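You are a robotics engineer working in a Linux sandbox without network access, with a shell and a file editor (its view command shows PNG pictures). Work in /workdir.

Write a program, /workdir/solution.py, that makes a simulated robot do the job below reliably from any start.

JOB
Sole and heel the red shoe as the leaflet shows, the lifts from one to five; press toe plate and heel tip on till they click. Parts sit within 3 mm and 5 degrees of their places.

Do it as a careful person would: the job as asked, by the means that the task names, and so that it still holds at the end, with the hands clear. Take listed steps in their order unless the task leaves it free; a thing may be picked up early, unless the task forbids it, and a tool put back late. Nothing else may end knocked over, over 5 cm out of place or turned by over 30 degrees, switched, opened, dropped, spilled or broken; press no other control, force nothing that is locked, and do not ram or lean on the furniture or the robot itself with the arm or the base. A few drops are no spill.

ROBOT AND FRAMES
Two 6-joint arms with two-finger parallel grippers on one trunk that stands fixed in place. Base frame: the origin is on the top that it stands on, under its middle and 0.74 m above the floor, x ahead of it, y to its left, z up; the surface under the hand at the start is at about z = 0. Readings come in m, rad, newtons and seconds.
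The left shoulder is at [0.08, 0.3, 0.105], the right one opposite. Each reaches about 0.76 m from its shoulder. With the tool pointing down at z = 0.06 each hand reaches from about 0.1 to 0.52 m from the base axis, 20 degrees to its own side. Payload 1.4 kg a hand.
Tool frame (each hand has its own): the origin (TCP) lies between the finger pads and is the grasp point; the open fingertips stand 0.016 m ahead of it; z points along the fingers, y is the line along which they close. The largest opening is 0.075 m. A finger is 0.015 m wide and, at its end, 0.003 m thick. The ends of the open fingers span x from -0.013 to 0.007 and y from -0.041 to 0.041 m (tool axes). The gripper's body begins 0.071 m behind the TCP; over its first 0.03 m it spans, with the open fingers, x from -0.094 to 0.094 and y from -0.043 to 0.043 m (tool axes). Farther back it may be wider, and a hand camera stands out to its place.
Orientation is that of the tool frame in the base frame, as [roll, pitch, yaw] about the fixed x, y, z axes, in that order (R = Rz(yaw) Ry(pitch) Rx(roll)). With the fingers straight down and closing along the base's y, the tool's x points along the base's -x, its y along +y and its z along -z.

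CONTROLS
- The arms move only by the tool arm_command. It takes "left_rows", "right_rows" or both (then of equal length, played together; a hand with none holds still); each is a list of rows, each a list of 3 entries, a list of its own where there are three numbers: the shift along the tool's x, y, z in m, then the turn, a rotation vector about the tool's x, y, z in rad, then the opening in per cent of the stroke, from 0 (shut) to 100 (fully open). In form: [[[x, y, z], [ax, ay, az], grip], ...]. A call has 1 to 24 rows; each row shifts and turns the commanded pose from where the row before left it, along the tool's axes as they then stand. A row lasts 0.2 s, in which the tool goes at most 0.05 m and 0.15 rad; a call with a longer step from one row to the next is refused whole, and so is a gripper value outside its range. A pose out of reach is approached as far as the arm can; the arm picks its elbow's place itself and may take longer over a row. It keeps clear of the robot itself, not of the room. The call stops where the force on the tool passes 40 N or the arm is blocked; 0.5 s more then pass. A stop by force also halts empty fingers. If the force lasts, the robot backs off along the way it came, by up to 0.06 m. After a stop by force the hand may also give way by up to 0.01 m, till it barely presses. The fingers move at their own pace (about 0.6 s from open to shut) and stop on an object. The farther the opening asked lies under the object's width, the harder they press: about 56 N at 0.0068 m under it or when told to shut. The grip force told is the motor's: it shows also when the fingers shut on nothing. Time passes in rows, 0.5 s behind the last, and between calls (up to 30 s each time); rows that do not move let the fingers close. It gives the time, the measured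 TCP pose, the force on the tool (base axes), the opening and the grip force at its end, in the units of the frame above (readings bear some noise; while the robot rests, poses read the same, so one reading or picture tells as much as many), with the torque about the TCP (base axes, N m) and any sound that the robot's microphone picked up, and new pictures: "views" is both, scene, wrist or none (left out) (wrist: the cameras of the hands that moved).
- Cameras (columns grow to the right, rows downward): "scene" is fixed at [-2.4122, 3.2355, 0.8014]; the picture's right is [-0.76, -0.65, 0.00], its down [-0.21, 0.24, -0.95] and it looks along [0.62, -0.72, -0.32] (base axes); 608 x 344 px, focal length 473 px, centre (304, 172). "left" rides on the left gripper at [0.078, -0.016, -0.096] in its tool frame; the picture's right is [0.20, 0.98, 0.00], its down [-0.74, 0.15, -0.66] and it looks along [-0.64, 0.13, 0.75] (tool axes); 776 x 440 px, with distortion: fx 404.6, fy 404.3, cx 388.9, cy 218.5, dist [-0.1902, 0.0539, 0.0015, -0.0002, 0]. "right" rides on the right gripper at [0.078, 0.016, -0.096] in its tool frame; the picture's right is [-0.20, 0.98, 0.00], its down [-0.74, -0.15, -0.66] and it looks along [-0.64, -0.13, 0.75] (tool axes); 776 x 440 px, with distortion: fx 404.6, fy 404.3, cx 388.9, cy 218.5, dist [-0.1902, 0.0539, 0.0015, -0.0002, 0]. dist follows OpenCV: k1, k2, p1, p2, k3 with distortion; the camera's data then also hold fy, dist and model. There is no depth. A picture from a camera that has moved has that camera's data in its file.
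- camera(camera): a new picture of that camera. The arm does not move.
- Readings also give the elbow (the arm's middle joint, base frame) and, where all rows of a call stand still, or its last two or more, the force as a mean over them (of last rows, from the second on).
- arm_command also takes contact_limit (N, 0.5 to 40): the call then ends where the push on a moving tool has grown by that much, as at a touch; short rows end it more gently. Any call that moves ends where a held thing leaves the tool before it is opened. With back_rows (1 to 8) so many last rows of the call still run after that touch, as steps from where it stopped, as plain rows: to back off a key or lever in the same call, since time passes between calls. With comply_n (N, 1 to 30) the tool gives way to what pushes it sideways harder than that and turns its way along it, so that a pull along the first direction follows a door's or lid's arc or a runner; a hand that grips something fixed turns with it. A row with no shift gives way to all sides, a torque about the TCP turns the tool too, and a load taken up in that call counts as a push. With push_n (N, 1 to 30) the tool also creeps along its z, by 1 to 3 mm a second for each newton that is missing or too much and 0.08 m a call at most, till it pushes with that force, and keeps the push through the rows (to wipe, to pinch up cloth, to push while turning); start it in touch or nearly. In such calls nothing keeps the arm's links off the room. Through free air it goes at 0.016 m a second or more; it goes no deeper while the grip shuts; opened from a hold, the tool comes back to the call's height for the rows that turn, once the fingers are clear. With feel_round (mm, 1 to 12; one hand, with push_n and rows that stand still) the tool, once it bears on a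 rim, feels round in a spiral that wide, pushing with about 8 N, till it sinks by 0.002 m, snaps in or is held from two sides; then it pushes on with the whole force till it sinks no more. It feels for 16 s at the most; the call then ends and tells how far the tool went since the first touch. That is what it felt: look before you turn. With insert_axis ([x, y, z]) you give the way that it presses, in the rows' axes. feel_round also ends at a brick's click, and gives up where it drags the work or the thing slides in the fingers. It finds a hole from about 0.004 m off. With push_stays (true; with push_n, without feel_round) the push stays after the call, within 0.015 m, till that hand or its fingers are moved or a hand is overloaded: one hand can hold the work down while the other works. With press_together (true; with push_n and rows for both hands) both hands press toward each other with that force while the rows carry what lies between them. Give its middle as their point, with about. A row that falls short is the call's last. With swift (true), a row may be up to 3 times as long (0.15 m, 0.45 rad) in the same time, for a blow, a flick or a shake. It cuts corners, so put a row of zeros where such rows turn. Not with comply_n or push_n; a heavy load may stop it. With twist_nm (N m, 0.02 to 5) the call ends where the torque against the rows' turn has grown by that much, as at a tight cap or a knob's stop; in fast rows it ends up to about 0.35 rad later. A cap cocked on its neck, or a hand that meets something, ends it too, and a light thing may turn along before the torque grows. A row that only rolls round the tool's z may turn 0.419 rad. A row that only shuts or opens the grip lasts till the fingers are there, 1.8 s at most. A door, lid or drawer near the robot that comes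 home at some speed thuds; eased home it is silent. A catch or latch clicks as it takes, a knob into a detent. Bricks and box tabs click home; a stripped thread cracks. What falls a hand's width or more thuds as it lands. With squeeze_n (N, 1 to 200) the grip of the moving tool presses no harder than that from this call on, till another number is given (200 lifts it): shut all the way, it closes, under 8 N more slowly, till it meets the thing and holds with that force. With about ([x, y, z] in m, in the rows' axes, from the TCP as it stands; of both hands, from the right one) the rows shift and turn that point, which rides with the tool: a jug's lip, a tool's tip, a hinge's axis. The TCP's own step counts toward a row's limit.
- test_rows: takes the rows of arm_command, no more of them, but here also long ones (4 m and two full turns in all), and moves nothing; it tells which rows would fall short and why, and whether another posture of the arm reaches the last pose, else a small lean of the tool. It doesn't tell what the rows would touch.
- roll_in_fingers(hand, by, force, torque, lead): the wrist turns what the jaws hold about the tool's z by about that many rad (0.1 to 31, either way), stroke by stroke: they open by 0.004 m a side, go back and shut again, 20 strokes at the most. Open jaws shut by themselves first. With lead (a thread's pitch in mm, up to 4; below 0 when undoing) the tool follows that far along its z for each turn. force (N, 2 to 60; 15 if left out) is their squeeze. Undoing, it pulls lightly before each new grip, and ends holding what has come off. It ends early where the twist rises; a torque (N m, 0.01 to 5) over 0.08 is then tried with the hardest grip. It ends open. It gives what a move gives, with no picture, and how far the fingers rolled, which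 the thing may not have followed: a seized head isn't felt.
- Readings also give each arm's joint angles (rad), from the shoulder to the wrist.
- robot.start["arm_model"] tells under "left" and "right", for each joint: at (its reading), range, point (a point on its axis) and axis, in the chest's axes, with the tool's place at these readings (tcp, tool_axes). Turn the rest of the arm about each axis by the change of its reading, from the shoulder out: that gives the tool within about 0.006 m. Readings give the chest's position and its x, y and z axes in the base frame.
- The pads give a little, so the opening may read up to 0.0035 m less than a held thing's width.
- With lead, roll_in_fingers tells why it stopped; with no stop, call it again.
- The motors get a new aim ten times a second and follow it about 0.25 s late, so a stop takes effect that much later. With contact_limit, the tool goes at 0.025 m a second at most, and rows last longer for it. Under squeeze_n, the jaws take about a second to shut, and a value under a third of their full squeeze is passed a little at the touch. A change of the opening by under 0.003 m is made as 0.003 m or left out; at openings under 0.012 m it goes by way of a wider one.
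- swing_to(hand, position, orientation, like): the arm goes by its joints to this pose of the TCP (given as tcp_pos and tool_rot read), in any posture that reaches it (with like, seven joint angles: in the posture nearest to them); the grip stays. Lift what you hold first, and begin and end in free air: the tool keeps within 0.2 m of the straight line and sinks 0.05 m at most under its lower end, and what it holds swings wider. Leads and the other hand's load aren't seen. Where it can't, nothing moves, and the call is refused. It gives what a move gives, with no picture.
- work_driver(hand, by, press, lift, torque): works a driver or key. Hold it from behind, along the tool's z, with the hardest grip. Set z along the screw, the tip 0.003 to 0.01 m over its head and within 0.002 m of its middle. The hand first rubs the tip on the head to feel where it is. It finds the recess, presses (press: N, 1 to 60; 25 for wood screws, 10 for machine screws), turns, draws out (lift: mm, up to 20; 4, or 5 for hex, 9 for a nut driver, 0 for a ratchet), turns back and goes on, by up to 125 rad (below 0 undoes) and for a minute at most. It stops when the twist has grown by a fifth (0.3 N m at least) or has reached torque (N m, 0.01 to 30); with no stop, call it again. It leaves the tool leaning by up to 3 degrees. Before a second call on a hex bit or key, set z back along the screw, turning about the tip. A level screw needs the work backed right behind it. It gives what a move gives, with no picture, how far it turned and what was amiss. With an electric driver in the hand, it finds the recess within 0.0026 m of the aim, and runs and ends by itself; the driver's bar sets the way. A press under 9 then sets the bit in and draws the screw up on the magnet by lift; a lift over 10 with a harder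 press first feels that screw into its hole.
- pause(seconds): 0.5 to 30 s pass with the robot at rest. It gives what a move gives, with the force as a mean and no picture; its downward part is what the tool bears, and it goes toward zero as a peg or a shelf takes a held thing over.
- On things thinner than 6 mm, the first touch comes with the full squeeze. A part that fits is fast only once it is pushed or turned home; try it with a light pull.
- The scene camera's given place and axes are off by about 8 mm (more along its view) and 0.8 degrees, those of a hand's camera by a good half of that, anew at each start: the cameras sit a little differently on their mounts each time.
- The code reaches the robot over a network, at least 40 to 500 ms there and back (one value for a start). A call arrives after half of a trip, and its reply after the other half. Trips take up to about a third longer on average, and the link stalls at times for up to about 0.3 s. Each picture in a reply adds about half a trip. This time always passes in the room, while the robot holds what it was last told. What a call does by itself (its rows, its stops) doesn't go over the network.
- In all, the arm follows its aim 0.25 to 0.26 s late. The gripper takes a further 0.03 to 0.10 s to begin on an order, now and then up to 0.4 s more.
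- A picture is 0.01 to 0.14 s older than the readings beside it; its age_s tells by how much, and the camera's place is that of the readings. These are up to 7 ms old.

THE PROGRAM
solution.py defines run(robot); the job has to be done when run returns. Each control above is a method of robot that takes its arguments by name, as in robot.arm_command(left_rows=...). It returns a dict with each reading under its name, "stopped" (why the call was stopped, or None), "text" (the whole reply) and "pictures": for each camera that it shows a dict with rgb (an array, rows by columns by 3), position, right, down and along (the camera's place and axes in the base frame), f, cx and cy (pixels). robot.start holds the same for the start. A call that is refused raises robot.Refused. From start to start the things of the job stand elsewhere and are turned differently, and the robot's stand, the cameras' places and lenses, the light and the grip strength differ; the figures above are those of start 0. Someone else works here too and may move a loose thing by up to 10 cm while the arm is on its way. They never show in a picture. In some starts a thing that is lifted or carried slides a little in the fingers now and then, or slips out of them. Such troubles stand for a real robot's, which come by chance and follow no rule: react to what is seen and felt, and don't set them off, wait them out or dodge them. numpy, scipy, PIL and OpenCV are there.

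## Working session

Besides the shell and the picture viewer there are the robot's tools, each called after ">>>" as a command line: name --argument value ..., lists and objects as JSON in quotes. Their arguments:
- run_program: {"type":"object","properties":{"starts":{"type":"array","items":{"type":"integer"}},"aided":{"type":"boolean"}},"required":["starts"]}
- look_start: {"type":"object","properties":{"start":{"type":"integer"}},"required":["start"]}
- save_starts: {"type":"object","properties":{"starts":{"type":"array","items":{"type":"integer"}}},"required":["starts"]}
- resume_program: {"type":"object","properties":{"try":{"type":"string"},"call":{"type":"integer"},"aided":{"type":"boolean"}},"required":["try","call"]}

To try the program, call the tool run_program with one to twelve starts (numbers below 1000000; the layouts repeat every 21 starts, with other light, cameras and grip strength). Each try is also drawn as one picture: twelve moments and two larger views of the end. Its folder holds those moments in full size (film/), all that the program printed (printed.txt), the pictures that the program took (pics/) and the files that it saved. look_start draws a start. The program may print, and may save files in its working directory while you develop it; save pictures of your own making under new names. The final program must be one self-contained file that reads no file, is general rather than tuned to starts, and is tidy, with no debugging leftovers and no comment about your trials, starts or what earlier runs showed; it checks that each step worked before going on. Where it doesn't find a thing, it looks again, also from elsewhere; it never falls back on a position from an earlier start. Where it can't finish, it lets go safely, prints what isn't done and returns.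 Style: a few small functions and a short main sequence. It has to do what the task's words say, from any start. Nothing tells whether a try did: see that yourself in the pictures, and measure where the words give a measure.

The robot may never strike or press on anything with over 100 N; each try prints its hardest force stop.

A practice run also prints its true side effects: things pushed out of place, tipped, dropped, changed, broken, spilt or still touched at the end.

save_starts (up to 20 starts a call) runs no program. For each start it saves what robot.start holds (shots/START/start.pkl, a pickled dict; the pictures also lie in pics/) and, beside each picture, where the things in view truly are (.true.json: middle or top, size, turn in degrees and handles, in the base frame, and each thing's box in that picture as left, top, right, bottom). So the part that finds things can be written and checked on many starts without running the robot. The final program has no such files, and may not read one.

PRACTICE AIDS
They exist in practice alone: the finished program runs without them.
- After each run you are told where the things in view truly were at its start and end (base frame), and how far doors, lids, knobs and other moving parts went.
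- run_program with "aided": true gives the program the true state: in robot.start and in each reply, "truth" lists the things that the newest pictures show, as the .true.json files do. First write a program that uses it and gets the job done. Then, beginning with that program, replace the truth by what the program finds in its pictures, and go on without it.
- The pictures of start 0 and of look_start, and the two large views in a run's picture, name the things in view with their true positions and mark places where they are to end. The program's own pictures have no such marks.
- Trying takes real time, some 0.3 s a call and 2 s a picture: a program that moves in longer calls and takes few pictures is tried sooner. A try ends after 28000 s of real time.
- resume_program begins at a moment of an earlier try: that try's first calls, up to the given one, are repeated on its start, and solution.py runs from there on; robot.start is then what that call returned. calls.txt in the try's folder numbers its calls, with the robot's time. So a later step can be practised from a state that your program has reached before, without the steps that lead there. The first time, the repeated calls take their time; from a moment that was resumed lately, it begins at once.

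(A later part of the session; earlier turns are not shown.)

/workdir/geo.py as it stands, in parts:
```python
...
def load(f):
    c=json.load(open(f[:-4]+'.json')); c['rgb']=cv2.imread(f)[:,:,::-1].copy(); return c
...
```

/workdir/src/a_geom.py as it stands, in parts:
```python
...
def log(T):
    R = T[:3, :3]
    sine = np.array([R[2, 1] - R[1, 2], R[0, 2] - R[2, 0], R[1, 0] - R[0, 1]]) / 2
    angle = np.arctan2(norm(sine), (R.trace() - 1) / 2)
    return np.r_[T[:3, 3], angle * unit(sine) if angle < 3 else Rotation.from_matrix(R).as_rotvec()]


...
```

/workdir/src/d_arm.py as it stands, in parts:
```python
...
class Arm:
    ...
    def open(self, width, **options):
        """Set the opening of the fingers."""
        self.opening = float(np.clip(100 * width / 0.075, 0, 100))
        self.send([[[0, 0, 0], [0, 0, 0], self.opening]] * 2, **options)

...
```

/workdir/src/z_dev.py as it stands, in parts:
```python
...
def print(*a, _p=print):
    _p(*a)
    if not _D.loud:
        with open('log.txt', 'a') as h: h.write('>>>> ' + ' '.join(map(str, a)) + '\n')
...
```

```bash
cd /workdir; cat src/e_world.py src/f_route.py
```

```text
# ---------------------------------------------------------------- the world

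class Mark:
    """A thing at rest, with what is known of its pose before any picture."""

    def __init__(self, shape, T, sigma):
        self.shape, self.pose, self.prior, self.sigma, self.columns = shape, T, T, sigma, None


class World:
    """Where the things lie and how the arms err, as all pictures so far are best explained."""

    ARM_SIGMA = np.r_[spread((15, 8, 8), 1), np.array([1, 1, 1, 4, 4, 4]) * DEG, spread(1, 0.25)]
    LOCAL_SIGMA, FIT_SIGMA = spread(0.3, 0.1), spread(0.15, 0.3)

    def __init__(self, robot):
        self.left, self.right = self.arms = Arm(robot, "left"), Arm(robot, "right")
        self.left.columns, self.right.columns = np.arange(36).reshape(2, 18)
        self.marks, self.shots, self.shoe, self.boards = [], [], None, {}
        self.loose, self.places, self.last, self.blocked = list(PARTS), {}, {}, []
        self.covariance = np.diag(np.tile(self.ARM_SIGMA, 2) ** 2)

    def add(self, shape, T, sigma):
        mark = Mark(shape, T, sigma)
        mark.columns = len(self.covariance) + np.arange(6)
        self.marks.append(mark)
        self.covariance = block_diag(self.covariance, np.diag(sigma ** 2))
        return mark

    def effects(self, arm, bent):
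        """The tool's pose at these joint angles, and how each error of the arm moves it."""
        chain, twists, _ = arm.chain(bent + arm.offsets)
        back = adjoint(inv(chain @ arm.flange))
        return arm.base @ chain @ arm.flange, np.c_[back, back @ twists, np.eye(6)]

    def adjust(self):
        """One Gauss-Newton step on the arms' errors and the marks' poses. Each picture has a small error of its own."""
        hold = 1 / np.concatenate([self.ARM_SIGMA] * 2 + [mark.sigma for mark in self.marks]) ** 2
        state = np.concatenate([np.r_[log(arm.base), arm.offsets, log(arm.flange)] for arm in self.arms]
                               + [log(inv(mark.prior) @ mark.pose) for mark in self.marks])
        H, g, systems = np.diag(hold), -hold * state, []
        for shot in self.shots:
            tool, effects = self.effects(shot.arm, shot.bent)
            columns = np.concatenate([shot.arm.columns] + [mark.columns for mark in shot.fits])
            misses = [log(inv(tool @ shot.arm.mount @ fit.pose) @ mark.pose) for mark, fit in shot.fits.items()]
            B = np.vstack([-adjoint(inv(mark.pose) @ tool) for mark in shot.fits])
            W, J = shot.info * shot.trust[:, None], np.c_[B @ effects, np.eye(len(B))]
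            gain = np.linalg.solve(np.diag(shot.calm / self.LOCAL_SIGMA ** 2) + B.T @ W @ B, B.T @ W)
            pull = J.T @ (W - W @ B @ gain)
            H[np.ix_(columns, columns)] += pull @ J
            g[columns] -= pull @ np.concatenate(misses)
            systems.append((shot, columns, np.concatenate(misses), J, B, gain))
        self.covariance = inv(H)
        step = self.covariance @ g
        for arm in self.arms:
            base, offsets, flange = step[arm.columns].reshape(3, 6)
            arm.base, arm.offsets, arm.flange = arm.base @ exp(base), arm.offsets + offsets, arm.flange @ exp(flange)
        for mark in self.marks:
            mark.pose = mark.pose @ exp(step[mark.columns])
        for shot, columns, miss, J, B, gain in systems:
            miss = miss + J @ step[columns]
            local = -gain @ miss
            miss = miss + B @ local
            shot.trust = np.repeat(1 / (1 + (miss * (shot.info @ miss)).reshape(-1, 6).sum(1) / 12), 6)
            shot.calm, shot.arm.local = min(1, 10 / (4 + norm(local / self.LOCAL_SIGMA) ** 2)), exp(local)
        return np.abs(step).max()

    def note(self, arm, fits):
        """Take in the fits of one picture."""
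        floor = np.diag(self.FIT_SIGMA ** 2)
        info = block_diag(*[fit.info @ inv(np.eye(6) + floor @ fit.info) for fit in fits.values()])
        self.shots.append(SimpleNamespace(arm=arm, bent=arm.bent, fits=fits, info=info, trust=np.ones(len(info)), calm=1))
        for turn in range(8):
            if self.adjust() < 0.002 and turn:
                break

    def doubt(self, arm, mark):
        """The covariance of the mark's pose as the arm's camera will see it."""
        tool, effects = self.effects(arm, arm.bent)
        B, columns = -adjoint(inv(mark.pose) @ tool), np.r_[arm.columns, mark.columns]
        J = np.c_[B @ effects, np.eye(6)]
        return J @ self.covariance[np.ix_(columns, columns)] @ J.T + B * (2 * self.LOCAL_SIGMA) ** 2 @ B.T

    def sight(self, view, arm, mark):
        """The fit of a mark where it is expected; None where it does not show there."""
        T = inv(arm.camera()) @ mark.pose
        blockers = [] if mark is self.shoe else [(self.shoe.shape, inv(arm.camera()) @ self.shoe.pose)]
        if norm(T[:3, 3]) > 0.45 or len(view.edges(mark.shape, T, blockers)[0]) < 25:
            return None
        fit = view.track(mark.shape, T, 2 * self.doubt(arm, mark), blockers)
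        return fit if fit.support > 0.5 and fit.share > 0.2 else None

    def snap(self, arm):
        """A picture in which the fingers are known to hide things."""
        view = arm.picture()
        view.blockers = [(finger_shape(arm.width), inv(arm.mount))]
        return view

    def look(self, arm):
        """Take a picture and learn from all known things in it. Gives the view and their fits."""
        view = self.snap(arm)
        if arm.held:
            self.fit_held(view, arm)
        fits = {mark: fit for mark in [self.shoe, *self.places.values()] if (fit := self.sight(view, arm, mark))}
        if fits:
            self.note(arm, fits)
        else:
            arm.local = np.eye(4)
        return view, fits

    def fit_held(self, view, arm):
        """Find how the held part sits in the fingers: as it was taken, unless it has plainly slid."""
        shape = arm.held.shape
        fit, moved = view.check(shape, inv(arm.mount) @ arm.anchor, spread(0.35, (0.4, 0.4, 1)), spread(2, 4))
        if fit.support < 0.4:
            raise Lost(f"The {arm.held.name} does not show in the fingers.")
        arm.grasp = arm.mount @ fit.pose
        arm.anchor = arm.grasp if moved else arm.anchor
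        view.blockers.append((shape, fit.pose))

    def fit_fingers(self, arm):
        """Find how the camera sits on the hand, from its open fingers; tell whether they showed well."""
        moves = np.random.default_rng(0).normal(size=(6000, 6)) * spread((6, 4, 6), 0)
        fit = arm.picture().search(finger_shape(arm.width), inv(arm.mount), moves, sigma=spread(6, 0.3))[0]
        if fit.support > 0.7:
            arm.mount = inv(fit.pose)
        return fit.support > 0.7

    def spot_shoe(self, arm):
        """Seek the shoe at the largest red patch in a picture; tell whether it is there."""
        view, eye = self.snap(arm), arm.camera()
        red, green, blue = cv2.GaussianBlur(view.rgb, (0, 0), 2).transpose(2, 0, 1) + 10
        _, labels, sizes, _ = cv2.connectedComponentsWithStats(((red > 2.3 * np.maximum(green, blue))
                                                                & view.free(())).astype(np.uint8))
        if sizes[1:, 4].max(initial=0) < 2500:
            return False
        patch = meet(eye, np.argwhere(labels == 1 + sizes[1:, 4].argmax())[::10, ::-1], SHOE_HEIGHT - 0.005)
        middle, shape, fits = patch.mean(0), shoe_shape(), []
        way = np.linalg.svd(patch - middle, full_matrices=False)[2][0]
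        moves = np.random.default_rng(0).normal(size=(30000, 6)) * spread((18, 18, 10), (3, 3, 7))
        moves = moves @ adjoint(pose((0.09, 0, 0.02))).T
        for yaw in np.arctan2(way[1], way[0]) + np.array([0, np.pi]):
            T = level((*middle[:2], SHOE_HEIGHT), yaw) @ pose((-0.08, 0, 0))
            fits += view.search(shape, inv(eye) @ T, moves)
        fit = max(fits, key=lambda fit: fit.support * min(fit.share, 0.6))
        if fit.support < 0.55 or fit.share < 0.5:
            return False
        T = eye @ fit.pose
        self.shoe = self.add(shape, level((*T[:2, 3], SHOE_HEIGHT), heading(T)), spread((50, 50, 2), (0.1, 0.1, 20)))
        self.note(arm, {self.shoe: fit})
        return True

    def guesses(self, part, eye, uv):
        """Batches of poses for a part that shows at these pixels: level, then tipped, leaning or on the shoe."""
        rng = np.random.default_rng(len(self.shots))
        yaws = np.arange(0, 2 * np.pi, max(5 * MM / norm(part.shape.points, axis=1).max(), 3 * DEG))
        kinds = [(part.foot + np.array([0, BOARD_HEIGHT, BLOCK_HEIGHT, BLOCK_HEIGHT]), 0, len(uv) * len(yaws)),
                 (np.linspace(0.005, 0.04), 16 * DEG, 150000), (np.linspace(0.12, 0.17), 12 * DEG, 150000)]
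        for heights, sway, count in kinds[:3 if part in self.last else 1]:
            k = rng.permutation(max(count, len(uv) * len(yaws)))[:count]
            places = meet(eye, uv[k % len(uv)], rng.choice(heights, (count, 1)) + part.thick) - (0, 0, part.thick)
            turns = Rotation.from_euler("xyz", np.c_[sway * rng.normal(size=(count, 2)), yaws[k // len(uv) % len(yaws)]])
            by_shoe = self.shoe.shape.distances(apply(inv(self.shoe.pose), places)) < 0.045
            moves = np.c_[places, turns.as_rotvec()][by_shoe | (heights[0] < 0.1)]
            if len(moves) > 50:
                yield moves, heights[0] > 0.1

    def spot(self, view, arm, part):
        """Seek a part anywhere in the picture; tell whether it is there."""
        eye = arm.camera()
        others = [(mark.shape, inv(eye) @ mark.pose) for mark in [self.shoe, *self.places.values()]]
        small = cv2.resize(view.rgb, None, fx=1 / 3, fy=1 / 3, interpolation=cv2.INTER_AREA)
        likely = cv2.dilate(cv2.erode((suits(part, small) > 0.7).astype(np.uint8), np.ones((2, 2))), np.ones((5, 5)))
        uv = 6 * np.argwhere(likely[::2, ::2] & view.free(others[1:])[::6, ::6])[:, ::-1]
        spots = meet(eye, uv, BLOCK_HEIGHT)
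        uv = uv[(norm(spots - eye[:3, 3], axis=1) < 0.4) & (norm(spots - arm.points[0], axis=1) < 0.57)]
        for moves, on_shoe in self.guesses(part, eye, uv) if len(uv) else ():
            for fit in view.search(part.shape, inv(eye), moves, others[on_shoe:], keep=4):
                colour = view.colour(part, fit.pose, others[on_shoe:])
                rivals = [suits(other, colour) for other in HEEL_PARTS if part in HEEL_PARTS]
                if fit.support > 0.6 and fit.share > 0.7 and suits(part, colour) >= max([0.6, *rivals]):
                    self.place(part, eye @ fit.pose)
                    self.note(arm, {self.places[part]: fit})
                    return True
        return False

    def place(self, part, T, shift=10, turn=5):
        """Expect a part at T. One that is low down and nearly level lies flat."""
        flat = tilt(T) < 5 * DEG and T[2, 3] < 0.05
        T = level(T[:3, 3], heading(T)) if flat else T
        self.places[part] = self.add(part.shape, T, spread(shift, (0.4, 0.4, turn) if flat else turn))

    def lay_out(self, part):
        """The first part found on its block tells where its board and the other parts on that are."""
        mark = self.places[part]
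        if part.board not in self.boards and abs(mark.pose[2, 3] - part.home[2, 3]) < 5 * MM:
            self.boards[part.board] = Shape().add(part.board, inv(part.home)), mark
            for other in self.loose:
                if other.board is part.board and other is not part:
                    self.place(other, mark.pose @ inv(part.home) @ other.home, 3, 2)

    def forget(self, part):
        self.last[part] = self.places.pop(part).pose[:3, 3]

    def obstacles(self, spare=None):
        """The shapes and poses of all known things but the spared part."""
        things = [(self.shoe.shape, self.shoe), (PINS, self.shoe), *self.boards.values()] if self.shoe else []
        things += [(part.shape, mark) for part, mark in self.places.items() if part is not spare]
        return [(shape, mark.pose) for shape, mark in things]

    def nearer(self, point):
        """The arms, first the one on whose side a point lies."""
        return self.arms if point[1] > 0.06 else self.arms[::-1]

    def seat(self, part):
        return self.shoe.pose @ part.seat

    def join(self, part):
        """From now on the part belongs to the shoe."""
        self.shoe.shape.add(part.shape, part.seat)
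        self.loose.remove(part)
        self.places.pop(part, None)
# ---------------------------------------------------------------- ways through free air

def clearance(world, arm, T, width=None, spare=None):
    """About how much more room than they need the hand at T and what it holds have."""
    points, need = hand_points(round(arm.width if width is None else width, 3))
    if arm.held:
        load = apply(arm.grasp, arm.held.shape.points[::3])
        points, need = np.r_[points, load], np.r_[need, [1.5 * MM] * len(load)]
    points = apply(T, points)
    return (np.min([points[:, 2]] + [shape.distances(apply(inv(P), points)) for shape, P in world.obstacles(spare)], 0) - need).min()


def tucked(q):
    """The posture drawn in and raised, in which the arm swings over everything."""
    return np.r_[q[0], -0.32, 1.714, 1.429, np.pi / 2, q[5]]


def room(world, arm, stations):
    """The least clearance on the way through the stations."""
    return min(clearance(world, arm, arm.tool(q)) for a, b in zip(stations, stations[1:]) for q in np.linspace(a, b, 9)[1:])


def way_out(world, arm, q):
    """Stations from q to the tucked posture that keep clear of things."""
    T, ways = arm.tool(q), [[q, tucked(q)]]
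    wanted = min(0.015, clearance(world, arm, T))
    for shift in [(0, 0, 0.03), (-0.04, 0, 0.02), (0, 0.04, 0.03), (0, 0.07, 0.06), (-0.07, 0, 0.02), (0, -0.05, 0.04)]:
        if room(world, arm, ways[-1]) >= wanted:
            return ways[-1]
        if arm.margin(pose(shift) @ T) > -0.3:
            aside = arm.nearest(pose(shift) @ T, 0.04)
            ways.append([q, aside, tucked(aside)])
    return max(ways, key=lambda way: room(world, arm, way))


def travel(world, arm, T=None):
    """Go to a pose through free air, or with none to the resting posture."""
    q = tucked(arm.at) if T is None else arm.nearest(T, 0.04)
    for _ in range(3):
        near = norm(log(inv(arm.tool()) @ arm.tool(q)) / spread(120, 50)) < 1
        if near and room(world, arm, [arm.q, q]) > 0.012:
            stations = [q]
        else:
            stations = way_out(world, arm, arm.q)[1:] + way_out(world, arm, q)[::-1]
        if arm.swing(*stations):
            return
    raise Failed(f"the {arm.hand} arm is blocked")


def gaze(world, arm, target, yaw, distance):
    """Bring a place into the camera's view, clear of the fingers; tell whether that can be done."""
    sight = apply(arm.mount, distance * unit(np.array([0, -0.17, 1])))
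    for lean in np.arange(0, 36, 4) * DEG:
        T = pose(target) @ pointing(yaw, lean) @ pose(-sight)
        if arm.margin(T) > 0.08 and T[2, 3] > 0.085 and clearance(world, arm, T) > 0.02:
            travel(world, arm, T)
            return True
    return False
```

```bash
cd /workdir; cat src/g_job.py src/z_dev.py
```

```text
# ---------------------------------------------------------------- getting ready

def find_shoe(world):
    arm = world.left
    for pan in (0.4, 0.7, 0.1, 1.0, 0.55, -0.2):
        arm.swing(tucked(np.r_[pan, arm.at[1:5], pan]))
        if world.spot_shoe(arm):
            return
    raise Failed("the red shoe is not to be seen")


def calibrate(world):
    """Fit the cameras to the fingers, find the shoe and look at it from all sides that the work needs."""
    for arm in world.arms:
        for _ in range(3):
            travel(world, arm)
            if world.fit_fingers(arm):
                break
            arm.shift((0, 0, -0.03))
        else:
            raise Failed(f"the {arm.hand} camera does not show the fingers")
    find_shoe(world)
    left, right = world.arms
    for along, yaw, distance in [(0.05, 90, 0.21), (0.13, 60, 0.2), (0.06, 20, 0.22), (0.07, 130, 0.2)]:
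        if gaze(world, left, apply(world.shoe.pose, np.array([along, 0, 0.01])), heading(world.shoe.pose) + yaw * DEG, distance):
            world.look(left)
    for part, lean in (TOE_PLATE, 28), (LIFTS[0], 15), (SOLE, -18):
        travel(world, left, up(0.05) @ world.seat(part) @ part.grip(lean * DEG).pose)
        world.look(left)
    travel(world, left)
    for along, yaw, distance in [(0.14, 140, 0.23), (0.12, 110, 0.22), (0.15, 170, 0.21)]:
        if gaze(world, right, apply(world.shoe.pose, np.array([along, 0, 0.02])), heading(world.shoe.pose) + yaw * DEG, distance):
            world.look(right)
    travel(world, right)


# ---------------------------------------------------------------- finding and taking parts

def use(world, arm):
    """Rest the other arm, out of this one's way."""
    other = world.arms[arm is world.left]
    if np.abs(other.q - tucked(other.at)).max() > 0.1:
        travel(world, other)


SURVEY = [(0.26, 0), (0.31, 20), (0.19, 25), (0.37, 28), (0.27, 55), (0.41, 8), (0.18, -10), (0.38, 55), (0.3, -28),
          (0.17, 65), (0.3, 85), (0.2, -50)]


def outward(arm, point):
    return np.arctan2(*(point - arm.points[0])[1::-1])


def confirm(world, part):
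    """Look at a part where it is expected, from a side where a mere drawing of it does not pass."""
    mark = world.places[part]
    point = mark.pose[:3, 3]
    arm = world.left if point[2] > 0.1 else world.nearer(point)[0]
    use(world, arm)
    for turn in 20, -20, 50, -50:
        if gaze(world, arm, point, outward(arm, point) + turn * DEG, 0.22):
            fit = world.look(arm)[1].get(mark)
            if fit and fit.support > 0.6 and fit.share > 0.5:
                world.lay_out(part)
                return True
    world.forget(part)
    return False


def seek(world, part):
    """Look around for a part, first where it was last."""
    hint = world.last.get(part, (world.right if part in HEEL_PARTS else world.left).points[0] + (0.26, 0, 0))
    stops = [(arm, arm.points[0] * (1, 1, 0) + reach * np.array([np.cos(pan), np.sin(pan), 0]), 0)
             for arm in world.arms for reach, pan in np.array(SURVEY) * (1, DEG)]
    stops.sort(key=lambda stop: norm(stop[1] - hint))
    if part in world.last:
        stops = [(world.nearer(hint)[0], hint * (1, 1, z), turn) for z, turn in [(1, 0), (0, 25), (0, -25)]] + stops
    for arm, point, turn in stops + [(arm, point, 35) for arm, point, _ in stops]:
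        use(world, arm)
        if gaze(world, arm, point, outward(arm, point) + turn * DEG, 0.26):
            if world.spot(world.look(arm)[0], arm, part) and confirm(world, part):
                return
    raise Failed(f"the {part.name} is not to be seen")


def ease(world, arm, part, T, width):
    """How freely the hand stands at T and comes down to it: over 0 it can, and at 1 there is ample room."""
    joints = min(1, *[arm.margin(up(height) @ T) / 0.07 - 1 for height in (0, 0.015)])
    if joints <= 0:
        return joints
    heights = (0.0025, 0.015, 0.03, 0.045)
    return min(joints, *[clearance(world, arm, up(height) @ T, width, part) / 0.001 for height in heights])


def options(world, part):
    """Groups of grips with their arm, the best first, and whether the part can be set in them."""
    arms = world.nearer(world.places[part].pose[:3, 3])
    if arms[0] is world.left:
        over = up(part.entry + 3 * MM) @ world.seat(part)
        yield world.left, sorted((grip for grip in part.setting_grips() if world.left.margin(over @ grip.pose) > 0.07),
                                 key=lambda grip: world.left.margin(over @ grip.pose) < 0.13), True
    for arm, cant, hold, turn in product(arms, (0, 8, -8, 15, -15), range(len(part.holds)), (0, np.pi)):
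        yield arm, [part.grip(lean * DEG, cant * DEG, hold, turn) for lean in (15, 25, 5, -5, -15, -25)], False


def choose_grip(world, part):
    """The arm, grip and opening to take a part with, and whether it can then be set without a new grip."""
    rest = world.places[part].pose
    for arm, grips, direct in options(world, part):
        grips = [grip for grip in grips
                 if all(norm(log(inv(T) @ rest @ grip.hold) / spread(5, 10)) > 1 for T in world.blocked)]
        for gap in 12 * MM, 6 * MM:
            eases = [ease(world, arm, part, rest @ grip.pose, min(grip.width + gap, 0.075)) for grip in grips]
            for k in np.argsort(np.negative(eases), kind="stable"):
                T = rest @ grips[k].pose
                if eases[k] > 0 and arm.reaches(up(0.02) @ T, pose((-0.004, 0, -0.003)) @ T):
                    return arm, grips[k], min(grips[k].width + gap, 0.075), direct
    raise Failed(f"the {part.name} lies out of reach")


def lift(world, arm):
    """Draw the hand straight up till it is clear."""
    T = arm.tool()
    height = next((h for h in (0.02, 0.035) if clearance(world, arm, up(h) @ T) > 0.004), 0.05)
    arm.go(up(height) @ T, gain=0)


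def pick(world, arm, part, grip, opening):
    """Take a part from where it lies, looking on the way down."""
    mark = world.places[part]
    use(world, arm)
    wide = min(clearance(world, arm, up(h) @ mark.pose @ grip.pose, 0.075, part) for h in (0.015, 0.045)) > 0.004
    arm.open(0.075 if wide else opening)
    travel(world, arm, up(0.045) @ mark.pose @ grip.pose)
    for height in 0.015, 0.006, 0, 0, 0, 0:
        if mark not in world.look(arm)[1]:
            raise Lost(f"The {part.name} is not where it was.")
        if np.abs(log(inv(arm.tool()) @ mark.pose @ grip.pose) / spread((1.2, 1.2, 0.6), 1.5)).max() < 1:
            break
        if height == 0.006:
            arm.open(opening)
        arm.go(up(height) @ mark.pose @ grip.pose, gain=1 if height > 0.01 else 0.7, contact_limit=12)
        if arm.force[2] > 11:
            world.blocked.append(mark.pose @ grip.hold)
            raise Lost(f"Something is in the way of the fingers at the {part.name}.")
    else:
        world.look(arm)
    arm.open(0, squeeze_n=10 if part is HEEL_TIP else 200)
    if abs(arm.width - grip.width) > 5 * MM:
        raise Lost(f"The fingers missed the {part.name}.")
    grasp = inv(arm.tool()) @ world.places.pop(part).pose
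    arm.held, arm.span = part, grip.width
    arm.grasp = arm.anchor = pose((0, -(grasp @ grip.hold)[1, 3], 0)) @ grasp
    lift(world, arm)
    world.look(arm)


def let_go(world, arm):
    """Open the fingers a little and draw them up; expect the part where it was."""
    part, T = arm.held, arm.tool() @ arm.grasp
    arm.held = None
    arm.open(arm.width + 8 * MM)
    lift(world, arm)
    arm.open(0.075)
    return T


def set_down(world, arm):
    """Lay the held part on the table between the arms, turned so that the left hand takes it best."""
    part, grip = arm.held, arm.held.setting_grips()[0]
    middle = apply(world.shoe.pose, np.array([0.095, -0.13, 0])) * (1, 1, 0) + (0, 0, part.foot)
    spots = [level(middle, heading(world.shoe.pose) + (15 + turn) * DEG) for turn in sorted(range(-180, 180, 15), key=abs)]
    spots = [T for T in spots if min(arm.margin(up(h) @ T @ inv(arm.grasp)) for h in (0, 0.03)) > 0.07]
    spot = max(spots or [arm.tool() @ arm.grasp], key=lambda T: min(world.left.margin(T @ grip.pose), 0.2))
    travel(world, arm, up(0.04) @ spot @ inv(arm.grasp))
    world.look(arm)
    arm.go(up(0.008) @ spot @ inv(arm.grasp), gain=1)
    arm.shift((0, 0, -0.016), pace=0.002, contact_limit=5)
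    world.place(part, let_go(world, arm))
    world.look(arm)


# ---------------------------------------------------------------- setting parts

def miss(world, part, T):
    """How far a part at T lies beside its seat, how far over it at its pins, and how far over or under it anywhere."""
    points = np.r_[part.pins[:2], part.face]
    off = apply(inv(world.seat(part)) @ T, points) - points
    return norm(off[:, :2], axis=1).max(), off[:2, 2].max(), np.abs(off[:, 2]).max()


def align(world, part, aim, turns, **options):
    """Bring the held part to a pose relative to its seat, looking after each move."""
    arm = world.left
    for _ in range(turns):
        arm.go(world.seat(part) @ aim @ inv(arm.grasp), **options)
        world.look(arm)
        beside, _, over = miss(world, part, arm.tool() @ arm.grasp @ inv(aim))
        if (beside < 0.6 * MM and over < 1.3 * MM) or arm.force[2] > 15:
            break
    return miss(world, part, arm.tool() @ arm.grasp)[1]


def thread(world, part):
    """Get the held part on to its pins, trying a little to each side if it stops on them; press home one that clicks."""
    arm, arm.heard = world.left, ""
    for attempt, (x, y) in enumerate(np.array([(0, 0), (0, 0), (0, 1), (0, -1), (1, 0), (-1, 0), (0, 2), (0, -2)]) * 0.8 * MM):
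        align(world, part, pose((x, y, part.entry + 0.002)), 7)
        height = align(world, part, pose((x, y, part.entry - 0.004)), 1, gain=0.3, pace=0.002)
        if part.clicks and "snap" not in arm.heard:
            arm.press(30 if attempt else 25)
        if "snap" in arm.heard if part.clicks else height < part.entry - 0.0022:
            return True
        arm.go(up(part.entry + 0.006) @ world.seat(part) @ inv(arm.grasp), gain=part.clicks)
        world.look(arm)
    return False


def insert(world, part):
    """Bring the held part over its seat, lower it on to it and let it go; tell whether it is home."""
    arm = world.left
    travel(world, arm, up(part.entry + 0.018) @ world.seat(part) @ inv(arm.grasp))
    world.look(arm)
    align(world, part, up(part.entry + 0.006), 1, gain=1)
    if part is HEEL_TIP:
        arm.open(0, squeeze_n=200)
        world.look(arm)
    if part is not CORK and not thread(world, part):
        set_down(world, arm)
        return False
    if not part.clicks:
        align(world, part, up(part.rim + 0.002), 1, gain=0.3, pace=0.004, contact_limit=12)
        align(world, part, up(part.rim + 0.002), 0 if part in LIFTS else 4, contact_limit=12)
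        arm.go(world.seat(part) @ inv(arm.grasp), gain=0.3, pace=0.002)
    let_go(world, arm)
    return inspect(world, part) or part.clicks


def inspect(world, part):
    """Tell whether a part that was just let go sits in its seat; if not, expect it where it seems to be."""
    arm = world.left
    view = world.snap(arm)
    whole = Shape().add(world.shoe.shape, np.eye(4)).add(part.shape, part.seat)
    fit = view.track(whole, inv(arm.camera()) @ world.shoe.pose, 2 * world.doubt(arm, world.shoe))
    if fit.support > 0.55:
        world.note(arm, {world.shoe: fit})
    fit, _ = view.check(part.shape, inv(arm.camera()) @ world.seat(part), spread((0.5, 0.5, 0.3), (0.3, 0.3, 1)), spread(2, 4))
    world.place(part, arm.camera() @ fit.pose, 3)
    return fit.support > 0.55 and seated(world, part)


def seated(world, part):
    beside, _, over = miss(world, part, world.places[part].pose)
    return beside < 2 * MM and over < 1.5 * MM


def nudge(world, part):
    """Push the raised edge of a part that lies askew on the rim of its hollow inward, so that it drops in."""
    arm, edge = world.left, part.shape.walls.any(1) & (np.abs(part.shape.points[:, 0]) < 0.04)
    points, sides = part.shape.points[edge], part.shape.walls[edge]
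    off = apply(inv(world.seat(part)) @ world.places[part].pose, points) - points
    k = np.argmax((off * sides).sum(1) + off[:, 2] / 2)
    grip = max(part.setting_grips(), key=lambda grip: min(arm.margin(up(0.02) @ world.seat(part) @ pose(points[k]) @ grip.pose), 0.1))
    tip = np.abs(sides[k] @ grip.hold[:3, :2]) @ (5.5 * MM, 2.8 * MM)

    def at(out, height):
        return world.seat(part) @ pose(points[k] + (tip + out) * sides[k] + (0, 0, part.rim + height)) @ grip.pose

    arm.open(0)
    travel(world, arm, at(0.009, 0.025))
    for out, height in (0.009, 0.006), (0.009, 0), (0.009, 0), (0.004, 0), (0.001, 0), (-0.002, 0):
        world.look(arm)
        arm.go(at(out, height), pace=0.002, contact_limit=12)
    lift(world, arm)
    arm.open(0.075)
    return inspect(world, part)


def advance(world, part):
    """Find the part and take the next step with it; tell whether it is home."""
    if not (part in world.places and confirm(world, part)):
        seek(world, part)
    beside, _, over = miss(world, part, world.places[part].pose)
    if seated(world, part) and not part.clicks:
        return True
    if part in (SHANK, CORK) and beside < 6 * MM and over < 6 * MM:
        return nudge(world, part)
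    arm, grip, opening, direct = choose_grip(world, part)
    pick(world, arm, part, grip, opening)
    if direct:
        return insert(world, part)
    set_down(world, arm)
    return False


def recover(world, part):
    """After a miss or a slip: note where to look for the part, and get the hands clear."""
    for arm in world.arms:
        if arm.held:
            world.last[part] = (arm.tool() @ arm.grasp)[:3, 3]
            arm.held = None
            arm.open(arm.span + 8 * MM)
        if clearance(world, arm, arm.tool()) < 0.012:
            arm.open(max(arm.width, 0.03))
            lift(world, arm)


def fit_part(world, part):
    for _ in range(12):
        try:
            if advance(world, part):
                return world.join(part)
        except Lost as trouble:
            print(trouble)
            recover(world, part)
    raise Failed(f"the {part.name} could not be set")


def run(robot):
    world = World(robot)
    try:
        calibrate(world)
        for part in PARTS:
            fit_part(world, part)
    except (Failed, robot.Refused) as trouble:
        print(f"Stopped: {trouble}. Not done: {', '.join(part.name for part in world.loose)}.")
    for arm in world.arms:
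        travel(world, arm)
# ================================================================ development only
import pickle as _pickle, time as _time, traceback as _tb
np.set_printoptions(precision=2, suppress=True, linewidth=220)
_SH = level([.3414, .2072, .1187], -90 * DEG)
_D = SimpleNamespace(n=0, log=[], truth={}, t0=_time.process_time(), save=True, rt=0, loud=False)
def _md(v): return np.r_[v[:3] / MM, v[3:] / DEG].round(1)
def _tpart(x):
    n = x['name']
    if n == 'heel lift': return LIFTS[int(np.argmin(np.abs(np.array([.05, .048, .046, .043, .041]) - x['size'][1])))]
    return {'cork filler': CORK, 'leather sole': SOLE, 'rubber heel tip': HEEL_TIP, 'shank': SHANK, 'toe plate': TOE_PLATE}.get(n)
def _say(*a):
    s = f"[{_D.n} {_D.rt:.0f}s] " + ' '.join(map(str, a))
    with open('log.txt', 'a') as h: h.write(s + '\n')
    if _D.loud: print(s)
def print(*a, _p=print):
    _p(*a)
    if not _D.loud:
        with open('log.txt', 'a') as h: h.write('>>>> ' + ' '.join(map(str, a)) + '\n')
class _Robot:
    def __init__(s, r): s.r = r; s.start = r.start; s.Refused = r.Refused; _D.log.append(('start', {}, r.start))
    def __getattr__(s, name):
        def call(**kw):
            rep = getattr(s.r, name)(**kw); _D.n += 1; _D.rt = rep.get('time', _D.rt)
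            keep = {k: v for k, v in rep.items() if k != 'pictures'}
            keep['pictures'] = {c: {k: v for k, v in p.items() if k != 'rgb'} for c, p in rep.get('pictures', {}).items()}
            _D.log.append((name, kw, keep))
            if rep.get('truth'): _D.truth = {_tpart(x): x for x in rep['truth'] if _tpart(x)}
            odd = [l for l in rep['text'].split('\n') if not l.startswith(('stopped in', 'time', 'left_', 'right_', 'chest', 'left joints', 'right joints', 'truth'))]
            if name not in ('camera', 'test_rows') and (odd or rep['stopped']): _say('   !!', str(rep['stopped'])[:75], odd)
            return rep
        return call
def _overlay(view, items, name):
    if not _D.save: return
    im = view.rgb.astype(np.uint8)[:, :, ::-1].copy()
    for shape, T, B in items:
        keep = view.blockers; view.blockers = [b for b in keep if b[0] is not shape]
        p, n = view.edges(shape, T, B); view.blockers = keep
        if not len(p): continue
        uv = project(apply(T, p)); d, f = view.measure(uv, n, 2)
        for u, dd, ff in zip(uv, d, f):
            cv2.circle(im, tuple(np.rint(u * 16).astype(int)), 10, (0, 255, 0) if ff * np.exp(-(dd / 1.2) ** 2) > .3 else (255, 0, 255), -1, cv2.LINE_AA, 4)
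    cv2.imwrite(f'o{_D.n:03d}.jpg', im, [cv2.IMWRITE_JPEG_QUALITY, 88])
def _name(world, m): return 'shoe' if m is world.shoe else next((p.name.replace(' ', '')[:5] for p, k in world.places.items() if k is m), '?')
_look, _held, _note = World.look, World.fit_held, World.note
def _look2(world, arm):
    view, fits = _look(world, arm); eye = inv(arm.camera())
    items = [(m.shape, f.pose, []) for m, f in fits.items()] + ([(arm.held.shape, inv(arm.mount) @ arm.grasp, [])] if arm.held else [])
    _overlay(view, items, '')
    s = ' '.join(f"{_name(world, m)}:{f.support:.2f}/{f.share:.1f}" for m, f in fits.items())
    extra = ''
    if arm.held:
        p = arm.held; e = log(inv(world.shoe.pose @ p.seat) @ arm.tool() @ arm.grasp)
        if norm(e[:3]) < .07:
            extra = f" seat {_md(e)}"
            if p in _D.truth: extra += f" T{_terr(p)}"
    _say('  look', arm.hand[0], s, 'loc', _md(log(arm.local))[:3], 'F', arm.force, extra)
    return view, fits
def _terr(p):
    x = _D.truth[p]; P = apply(_SH @ p.seat, p.shape.points); m = (P.min(0) + P.max(0)) / 2; d = _SH[:3, :3].T @ (np.array(x['centre']) - m)
    return f"{(d / MM).round(1)} yaw {x['yaw'] + 90:.0f} tilt {x.get('tilt')}"
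def _held2(world, view, arm):
    g = arm.grasp; p = arm.held
    try: _held(world, view, arm)
    except Lost:
        _overlay(view, [(p.shape, inv(arm.mount) @ g, [])], ''); _say('  held LOST width', arm.width); raise
    view.blockers.pop(); f = view.refine(p.shape, inv(arm.mount) @ arm.grasp, spread(.01, .01), reaches=(2,)); view.blockers.append((p.shape, f.pose))
    d = _md(log(inv(g) @ arm.grasp))
    if np.abs(d).max() > .25 or f.support < .6: _say(f'  held {f.support:.2f}/{f.share:.1f} moved', d, 'w', arm.width)
World.look, World.fit_held = _look2, _held2
class _P(_pickle.Pickler):
    def persistent_id(s, o):
        if isinstance(o, _Robot): return ('robot', 0)
        if isinstance(o, Part): return ('part', PARTS.index(o))
        if isinstance(o, type) and globals().get(o.__name__) is o: return ('cls', o.__name__)
def _snap(world, f):
    with open(f, 'wb') as h: _P(h, 4).dump(world)
def _load(robot, data):
    import io
    class U(_pickle.Unpickler):
        def persistent_load(s, k): return robot if k[0] == 'robot' else PARTS[k[1]] if k[0] == 'part' else globals()[k[1]]
    return U(io.BytesIO(data)).load()
def _trace(name, show=None):
    f = globals()[name]
    def g(world, *a, **k):
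        if name in ('insert', 'pick', 'fit_part') and _D.save: _snap(world, f'state_{_D.n}_{name}.pkl')
        _say(name, *[getattr(x, 'name', getattr(x, 'hand', '')) for x in a])
        r = f(world, *a, **k)
        if show: show(world, a, r)
        return r
    globals()[name] = g
def _ins(world, a, r):
    p = a[0]; T, fit, off = r
    _say('  inspected', p.name, off, f'{fit.support:.2f}/{fit.share:.1f}', _md(log(inv(world.shoe.pose @ p.seat) @ T)), _terr(p) if p in _D.truth else '')
for _n in 'calibrate fit_part seek pick set_down insert let_go press nudge'.split():
    if _n in globals(): _trace(_n)
_trace('inspect', _ins)
_trace('choose_grip', lambda w, a, r: _say('  grip', r[0].hand, 'tilt', round(180 - tilt(r[1]) / DEG), r[2], 'at', _md(log(w.places[a[0]].pose))))
_run = run
def run(robot):
    try: _run(_Robot(robot))
    except Exception: _tb.print_exc(); print(_tb.format_exc())
    finally:
        print('cpu', round(_time.process_time() - _D.t0))
        if _D.save: _pickle.dump(_D.log, open('log.pkl', 'wb'))
```

```bash
cd /workdir; cat ed.py; cat res.sh; cat new.py; cat t_reach.py | head -60; cat t8.py
```

```text
def sub(f,a,b):
    f='/workdir/src/'+f;s=open(f).read(); assert s.count(a)==1,(f,a,s.count(a)); open(f,'w').write(s.replace(a,b))
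def between(f,a,b,new):
    f='/workdir/src/'+f;s=open(f).read();i=s.index(a);j=len(s) if b is None else s.index(b,i);open(f,'w').write(s[:i]+new+s[j:])
#!/bin/bash
# ./res.sh statefile ex.py : dev build that resumes from a saved world; ex.py defines _go(world)
cd /workdir
python - "$1" <<'PY'
import sys,base64,zlib
d=base64.b64encode(zlib.compress(open(sys.argv[1],'rb').read())).decode()
open('tmp/_state.py','w').write(f'''
import base64 as _b, zlib as _z
def _run(robot):
    _go(_load(robot, _z.decompress(_b.b64decode("{d}"))))
''')
PY
./build.sh dev tmp/_state.py $2
import glob,pickle,time,json,sys
for f in sorted(glob.glob('/workdir/src/[a-y]_*.py')): exec(compile(open(f).read(),f,'exec'))
from mont import mont
np.set_printoptions(precision=3,suppress=True,linewidth=200)
def draw(view,items,sc=1,box=None):
    im=view.rgb.astype(np.uint8)[:,:,::-1].copy()
    if box is None: box=(0,0,*CANVAS)
    x0,y0,x1,y1=box;im=cv2.resize(im[y0:y1,x0:x1],None,fx=sc,fy=sc,interpolation=cv2.INTER_CUBIC)
    for it in items:
        p,n=view.edges(*it)
        if not len(p): continue
        uv=project(apply(it[1],p));d,f=view.measure(uv,n,2)
        for u,dd,ff in zip(uv,d,f):
            cv2.circle(im,tuple(np.rint(((u-[x0,y0]+.5)*sc-.5)*16).astype(int)),int(10*max(1,sc/2)),(0,255,0) if ff*np.exp(-(dd/1.2)**2)>.3 else (255,0,255),-1,cv2.LINE_AA,4)
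    return im
class Fake:
    def __init__(s,start): s.start=start;s.next=start
    def camera(s,camera): return s.next
def tpart(x):
    n=x['name']
    if n=='heel lift': return LIFTS[int(np.argmin(np.abs(np.array([.05,.048,.046,.043,.041])-x['size'][1])))]
    return {'cork filler':CORK,'leather sole':SOLE,'rubber heel tip':HEEL_TIP,'shank':SHANK,'toe plate':TOE_PLATE}.get(n)
def tpose(x):
    p=tpart(x);m=(p.shape.points.min(0)+p.shape.points.max(0))/2
    return level([*x['centre'][:2],x['foot_top_z'][0]+p.foot],x['yaw']*DEG)@pose([-m[0],-m[1],0])
def md(v): return np.r_[v[:3]/MM,v[3:]/DEG].round(2)
class Run:
    def __init__(s,name):
        s.dir=glob.glob(f'/workdir/runs/{name}*')[0];s.log=pickle.load(open(s.dir+'/log.pkl','rb'))
        fs=sorted(glob.glob(s.dir+'/pics/*.png'),key=lambda f:int(f.split('/')[-1].split('_')[0]))
        cams=[i for i,l in enumerate(s.log) if l[0]=='camera'];s.files=dict(zip(cams,fs[len(fs)-len(cams):]))
    def pic(s,n):
        p=dict(next(iter(s.log[n][2]['pictures'].values())));p['rgb']=cv2.imread(s.files[n])[:,:,::-1].copy();return p
    def crop(s,n,box,sc=4):
        im=cv2.imread(s.files[n])[::-1,::-1];x0,y0,x1,y1=box
        im=cv2.resize(im[y0:y1,x0:x1],None,fx=sc,fy=sc,interpolation=cv2.INTER_CUBIC);cv2.putText(im,str(n),(4,20),0,.7,(0,255,255),2);return im
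from new import *
SH=level([.3414,.2072,.1187],-90*DEG);shoe=shoe_shape()
st=pickle.load(open('shots/0/start.pkl','rb'));w=World(Fake(st))
BO={SOLE:(-92,62),SHANK:(-122,-50),CORK:(55-155,-50+3),TOE_PLATE:(115-192.5,-51+6.2),LIFTS[0]:(34,0),LIFTS[1]:(-58,-85),LIFTS[2]:(-58,85),LIFTS[3]:(34,-85),LIFTS[4]:(-58,0),HEEL_TIP:(34,85)}
LAY=[]
for i in range(20):
    B={}
    for f in glob.glob(f'shots/{i}/pics/*.true.json'):
        for x in json.load(open(f))['things']:
            if x['name']=='parts board': B[x['size'][0]>.2]=level([*x['centre'][:2],0],x['yaw']*DEG)
    LAY.append({p:B[p not in HEEL_PARTS]@pose([BO[p][0]*MM+p.seat[0,3],BO[p][1]*MM+p.seat[1,3],.02+p.foot]) for p in PARTS})
def hand_points(width):
    return np.concatenate([np.concatenate([np.linspace(a,b,6) for a in c for b in c]) for _,_,c in finger_shape(width).solids])
if __name__=='__main__':
  for a in w.arms: print(a.limits.T, a.chain(a.tucked(a.at))[0][:3])
  for p in PARTS[:4]:
    pts=hand_points(.075)
    for lean in (5,10,15,20,25,30,35,40):
        G=p.grip(lean*DEG,.001);U=SH@p.seat@G;a=w.left
        pk=np.array([[a.margin(up(h)@L[p]@G) for h in (0,.015,.045)] for L in LAY]);cl=np.array([min(shoe.distance(apply(inv(SH)@up(h)@L[p]@G,pts)) for h in (0,.02,.045)) for L in LAY])
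        print(p.name,lean,'place',np.round([a.margin(up(h)@U) for h in (0,p.entry+.003,p.entry+.015)],2),'pick',pk.min(0).round(2),(pk>.08).sum(0),'clear',np.sort(cl/MM)[:6].round(0))
  for lean in (5,10,15,20,25,30):
    print(lean,'heel',np.round([w.left.margin(up(h)@SH@LIFTS[0].seat@LIFTS[0].grip(lean*DEG,0)) for h in (0,.037,.05)],2))
    pk=np.array([[w.right.margin(up(h)@L[p]@p.grip(lean*DEG,0)) for h in (0,.015,.045)] for L in LAY for p in HEEL_PARTS]);print('   right pick',pk.min(0).round(2),(pk>.08).sum(0))
    for xy in [(.19,.11),(.21,.11),(.21,.13)]:
        print('   ',xy,[(y,*[round(float(min(a.margin(up(h)@level([*xy,0],(y-90)*DEG)@LIFTS[0].grip(lean*DEG,0)) for h in (0,.045))),2) for a in w.arms]) for y in (0,15,30,45)])
from new import *
for p in PARTS:
    print(p.name,[(md(log(f))[:3],round(w/MM,1)) for f,w in p.holds], md(log(p.setting_grips()[0].pose)))
print(len(hand_points(.05)[0]))
```

```bash
cd /workdir; python - <<'E'
import pickle,glob
L=pickle.load(open(glob.glob('runs/016_start2')[0]+'/log.pkl','rb'))
for i in range(188,196):
    n,kw,r=L[i]
    print(i,n,len(kw.get('left_rows',[])),r.get('stopped'),r.get('left_grip_width'),r.get('left_finger_force'),r.get('heard'),r.get('left_tcp_pos'),[k for k in r if not k.startswith(('left','right','chest'))])
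E
```

```text
188 arm_command 2 None 0.0224 53.7 None [0.2597, 0.321, 0.0398] ['stopped', 'text', 'time', 'truth', 'pictures']
189 arm_command 2 None 0.0224 53.7 None [0.2602, 0.3218, 0.0592] ['stopped', 'text', 'time', 'truth', 'pictures']
190 camera 0 None None None None None ['stopped', 'text', 'taken', 'truth', 'pictures']
191 arm_command 21 stopped in row 7 (left hand): the held thing left the tool; the commanded pose is now the measured one 0.0 41.8 thud [0.2619, 0.3056, 0.2161] ['stopped', 'text', 'time', 'heard', 'stopped in row 7 (left hand)', 'truth', 'pictures']
192 arm_command 16 None 0.0 41.8 None [0.3306, 0.0065, 0.2022] ['stopped', 'text', 'time', 'truth', 'pictures']
193 camera 0 None None None None None ['stopped', 'text', 'taken', 'truth', 'pictures']
194 arm_command 18 None 0.0 41.6 None [0.2699, 0.2917, 0.1268] ['stopped', 'text', 'time', 'truth', 'pictures']
195 camera 0 None None None None None ['stopped', 'text', 'taken', 'truth', 'pictures']
```

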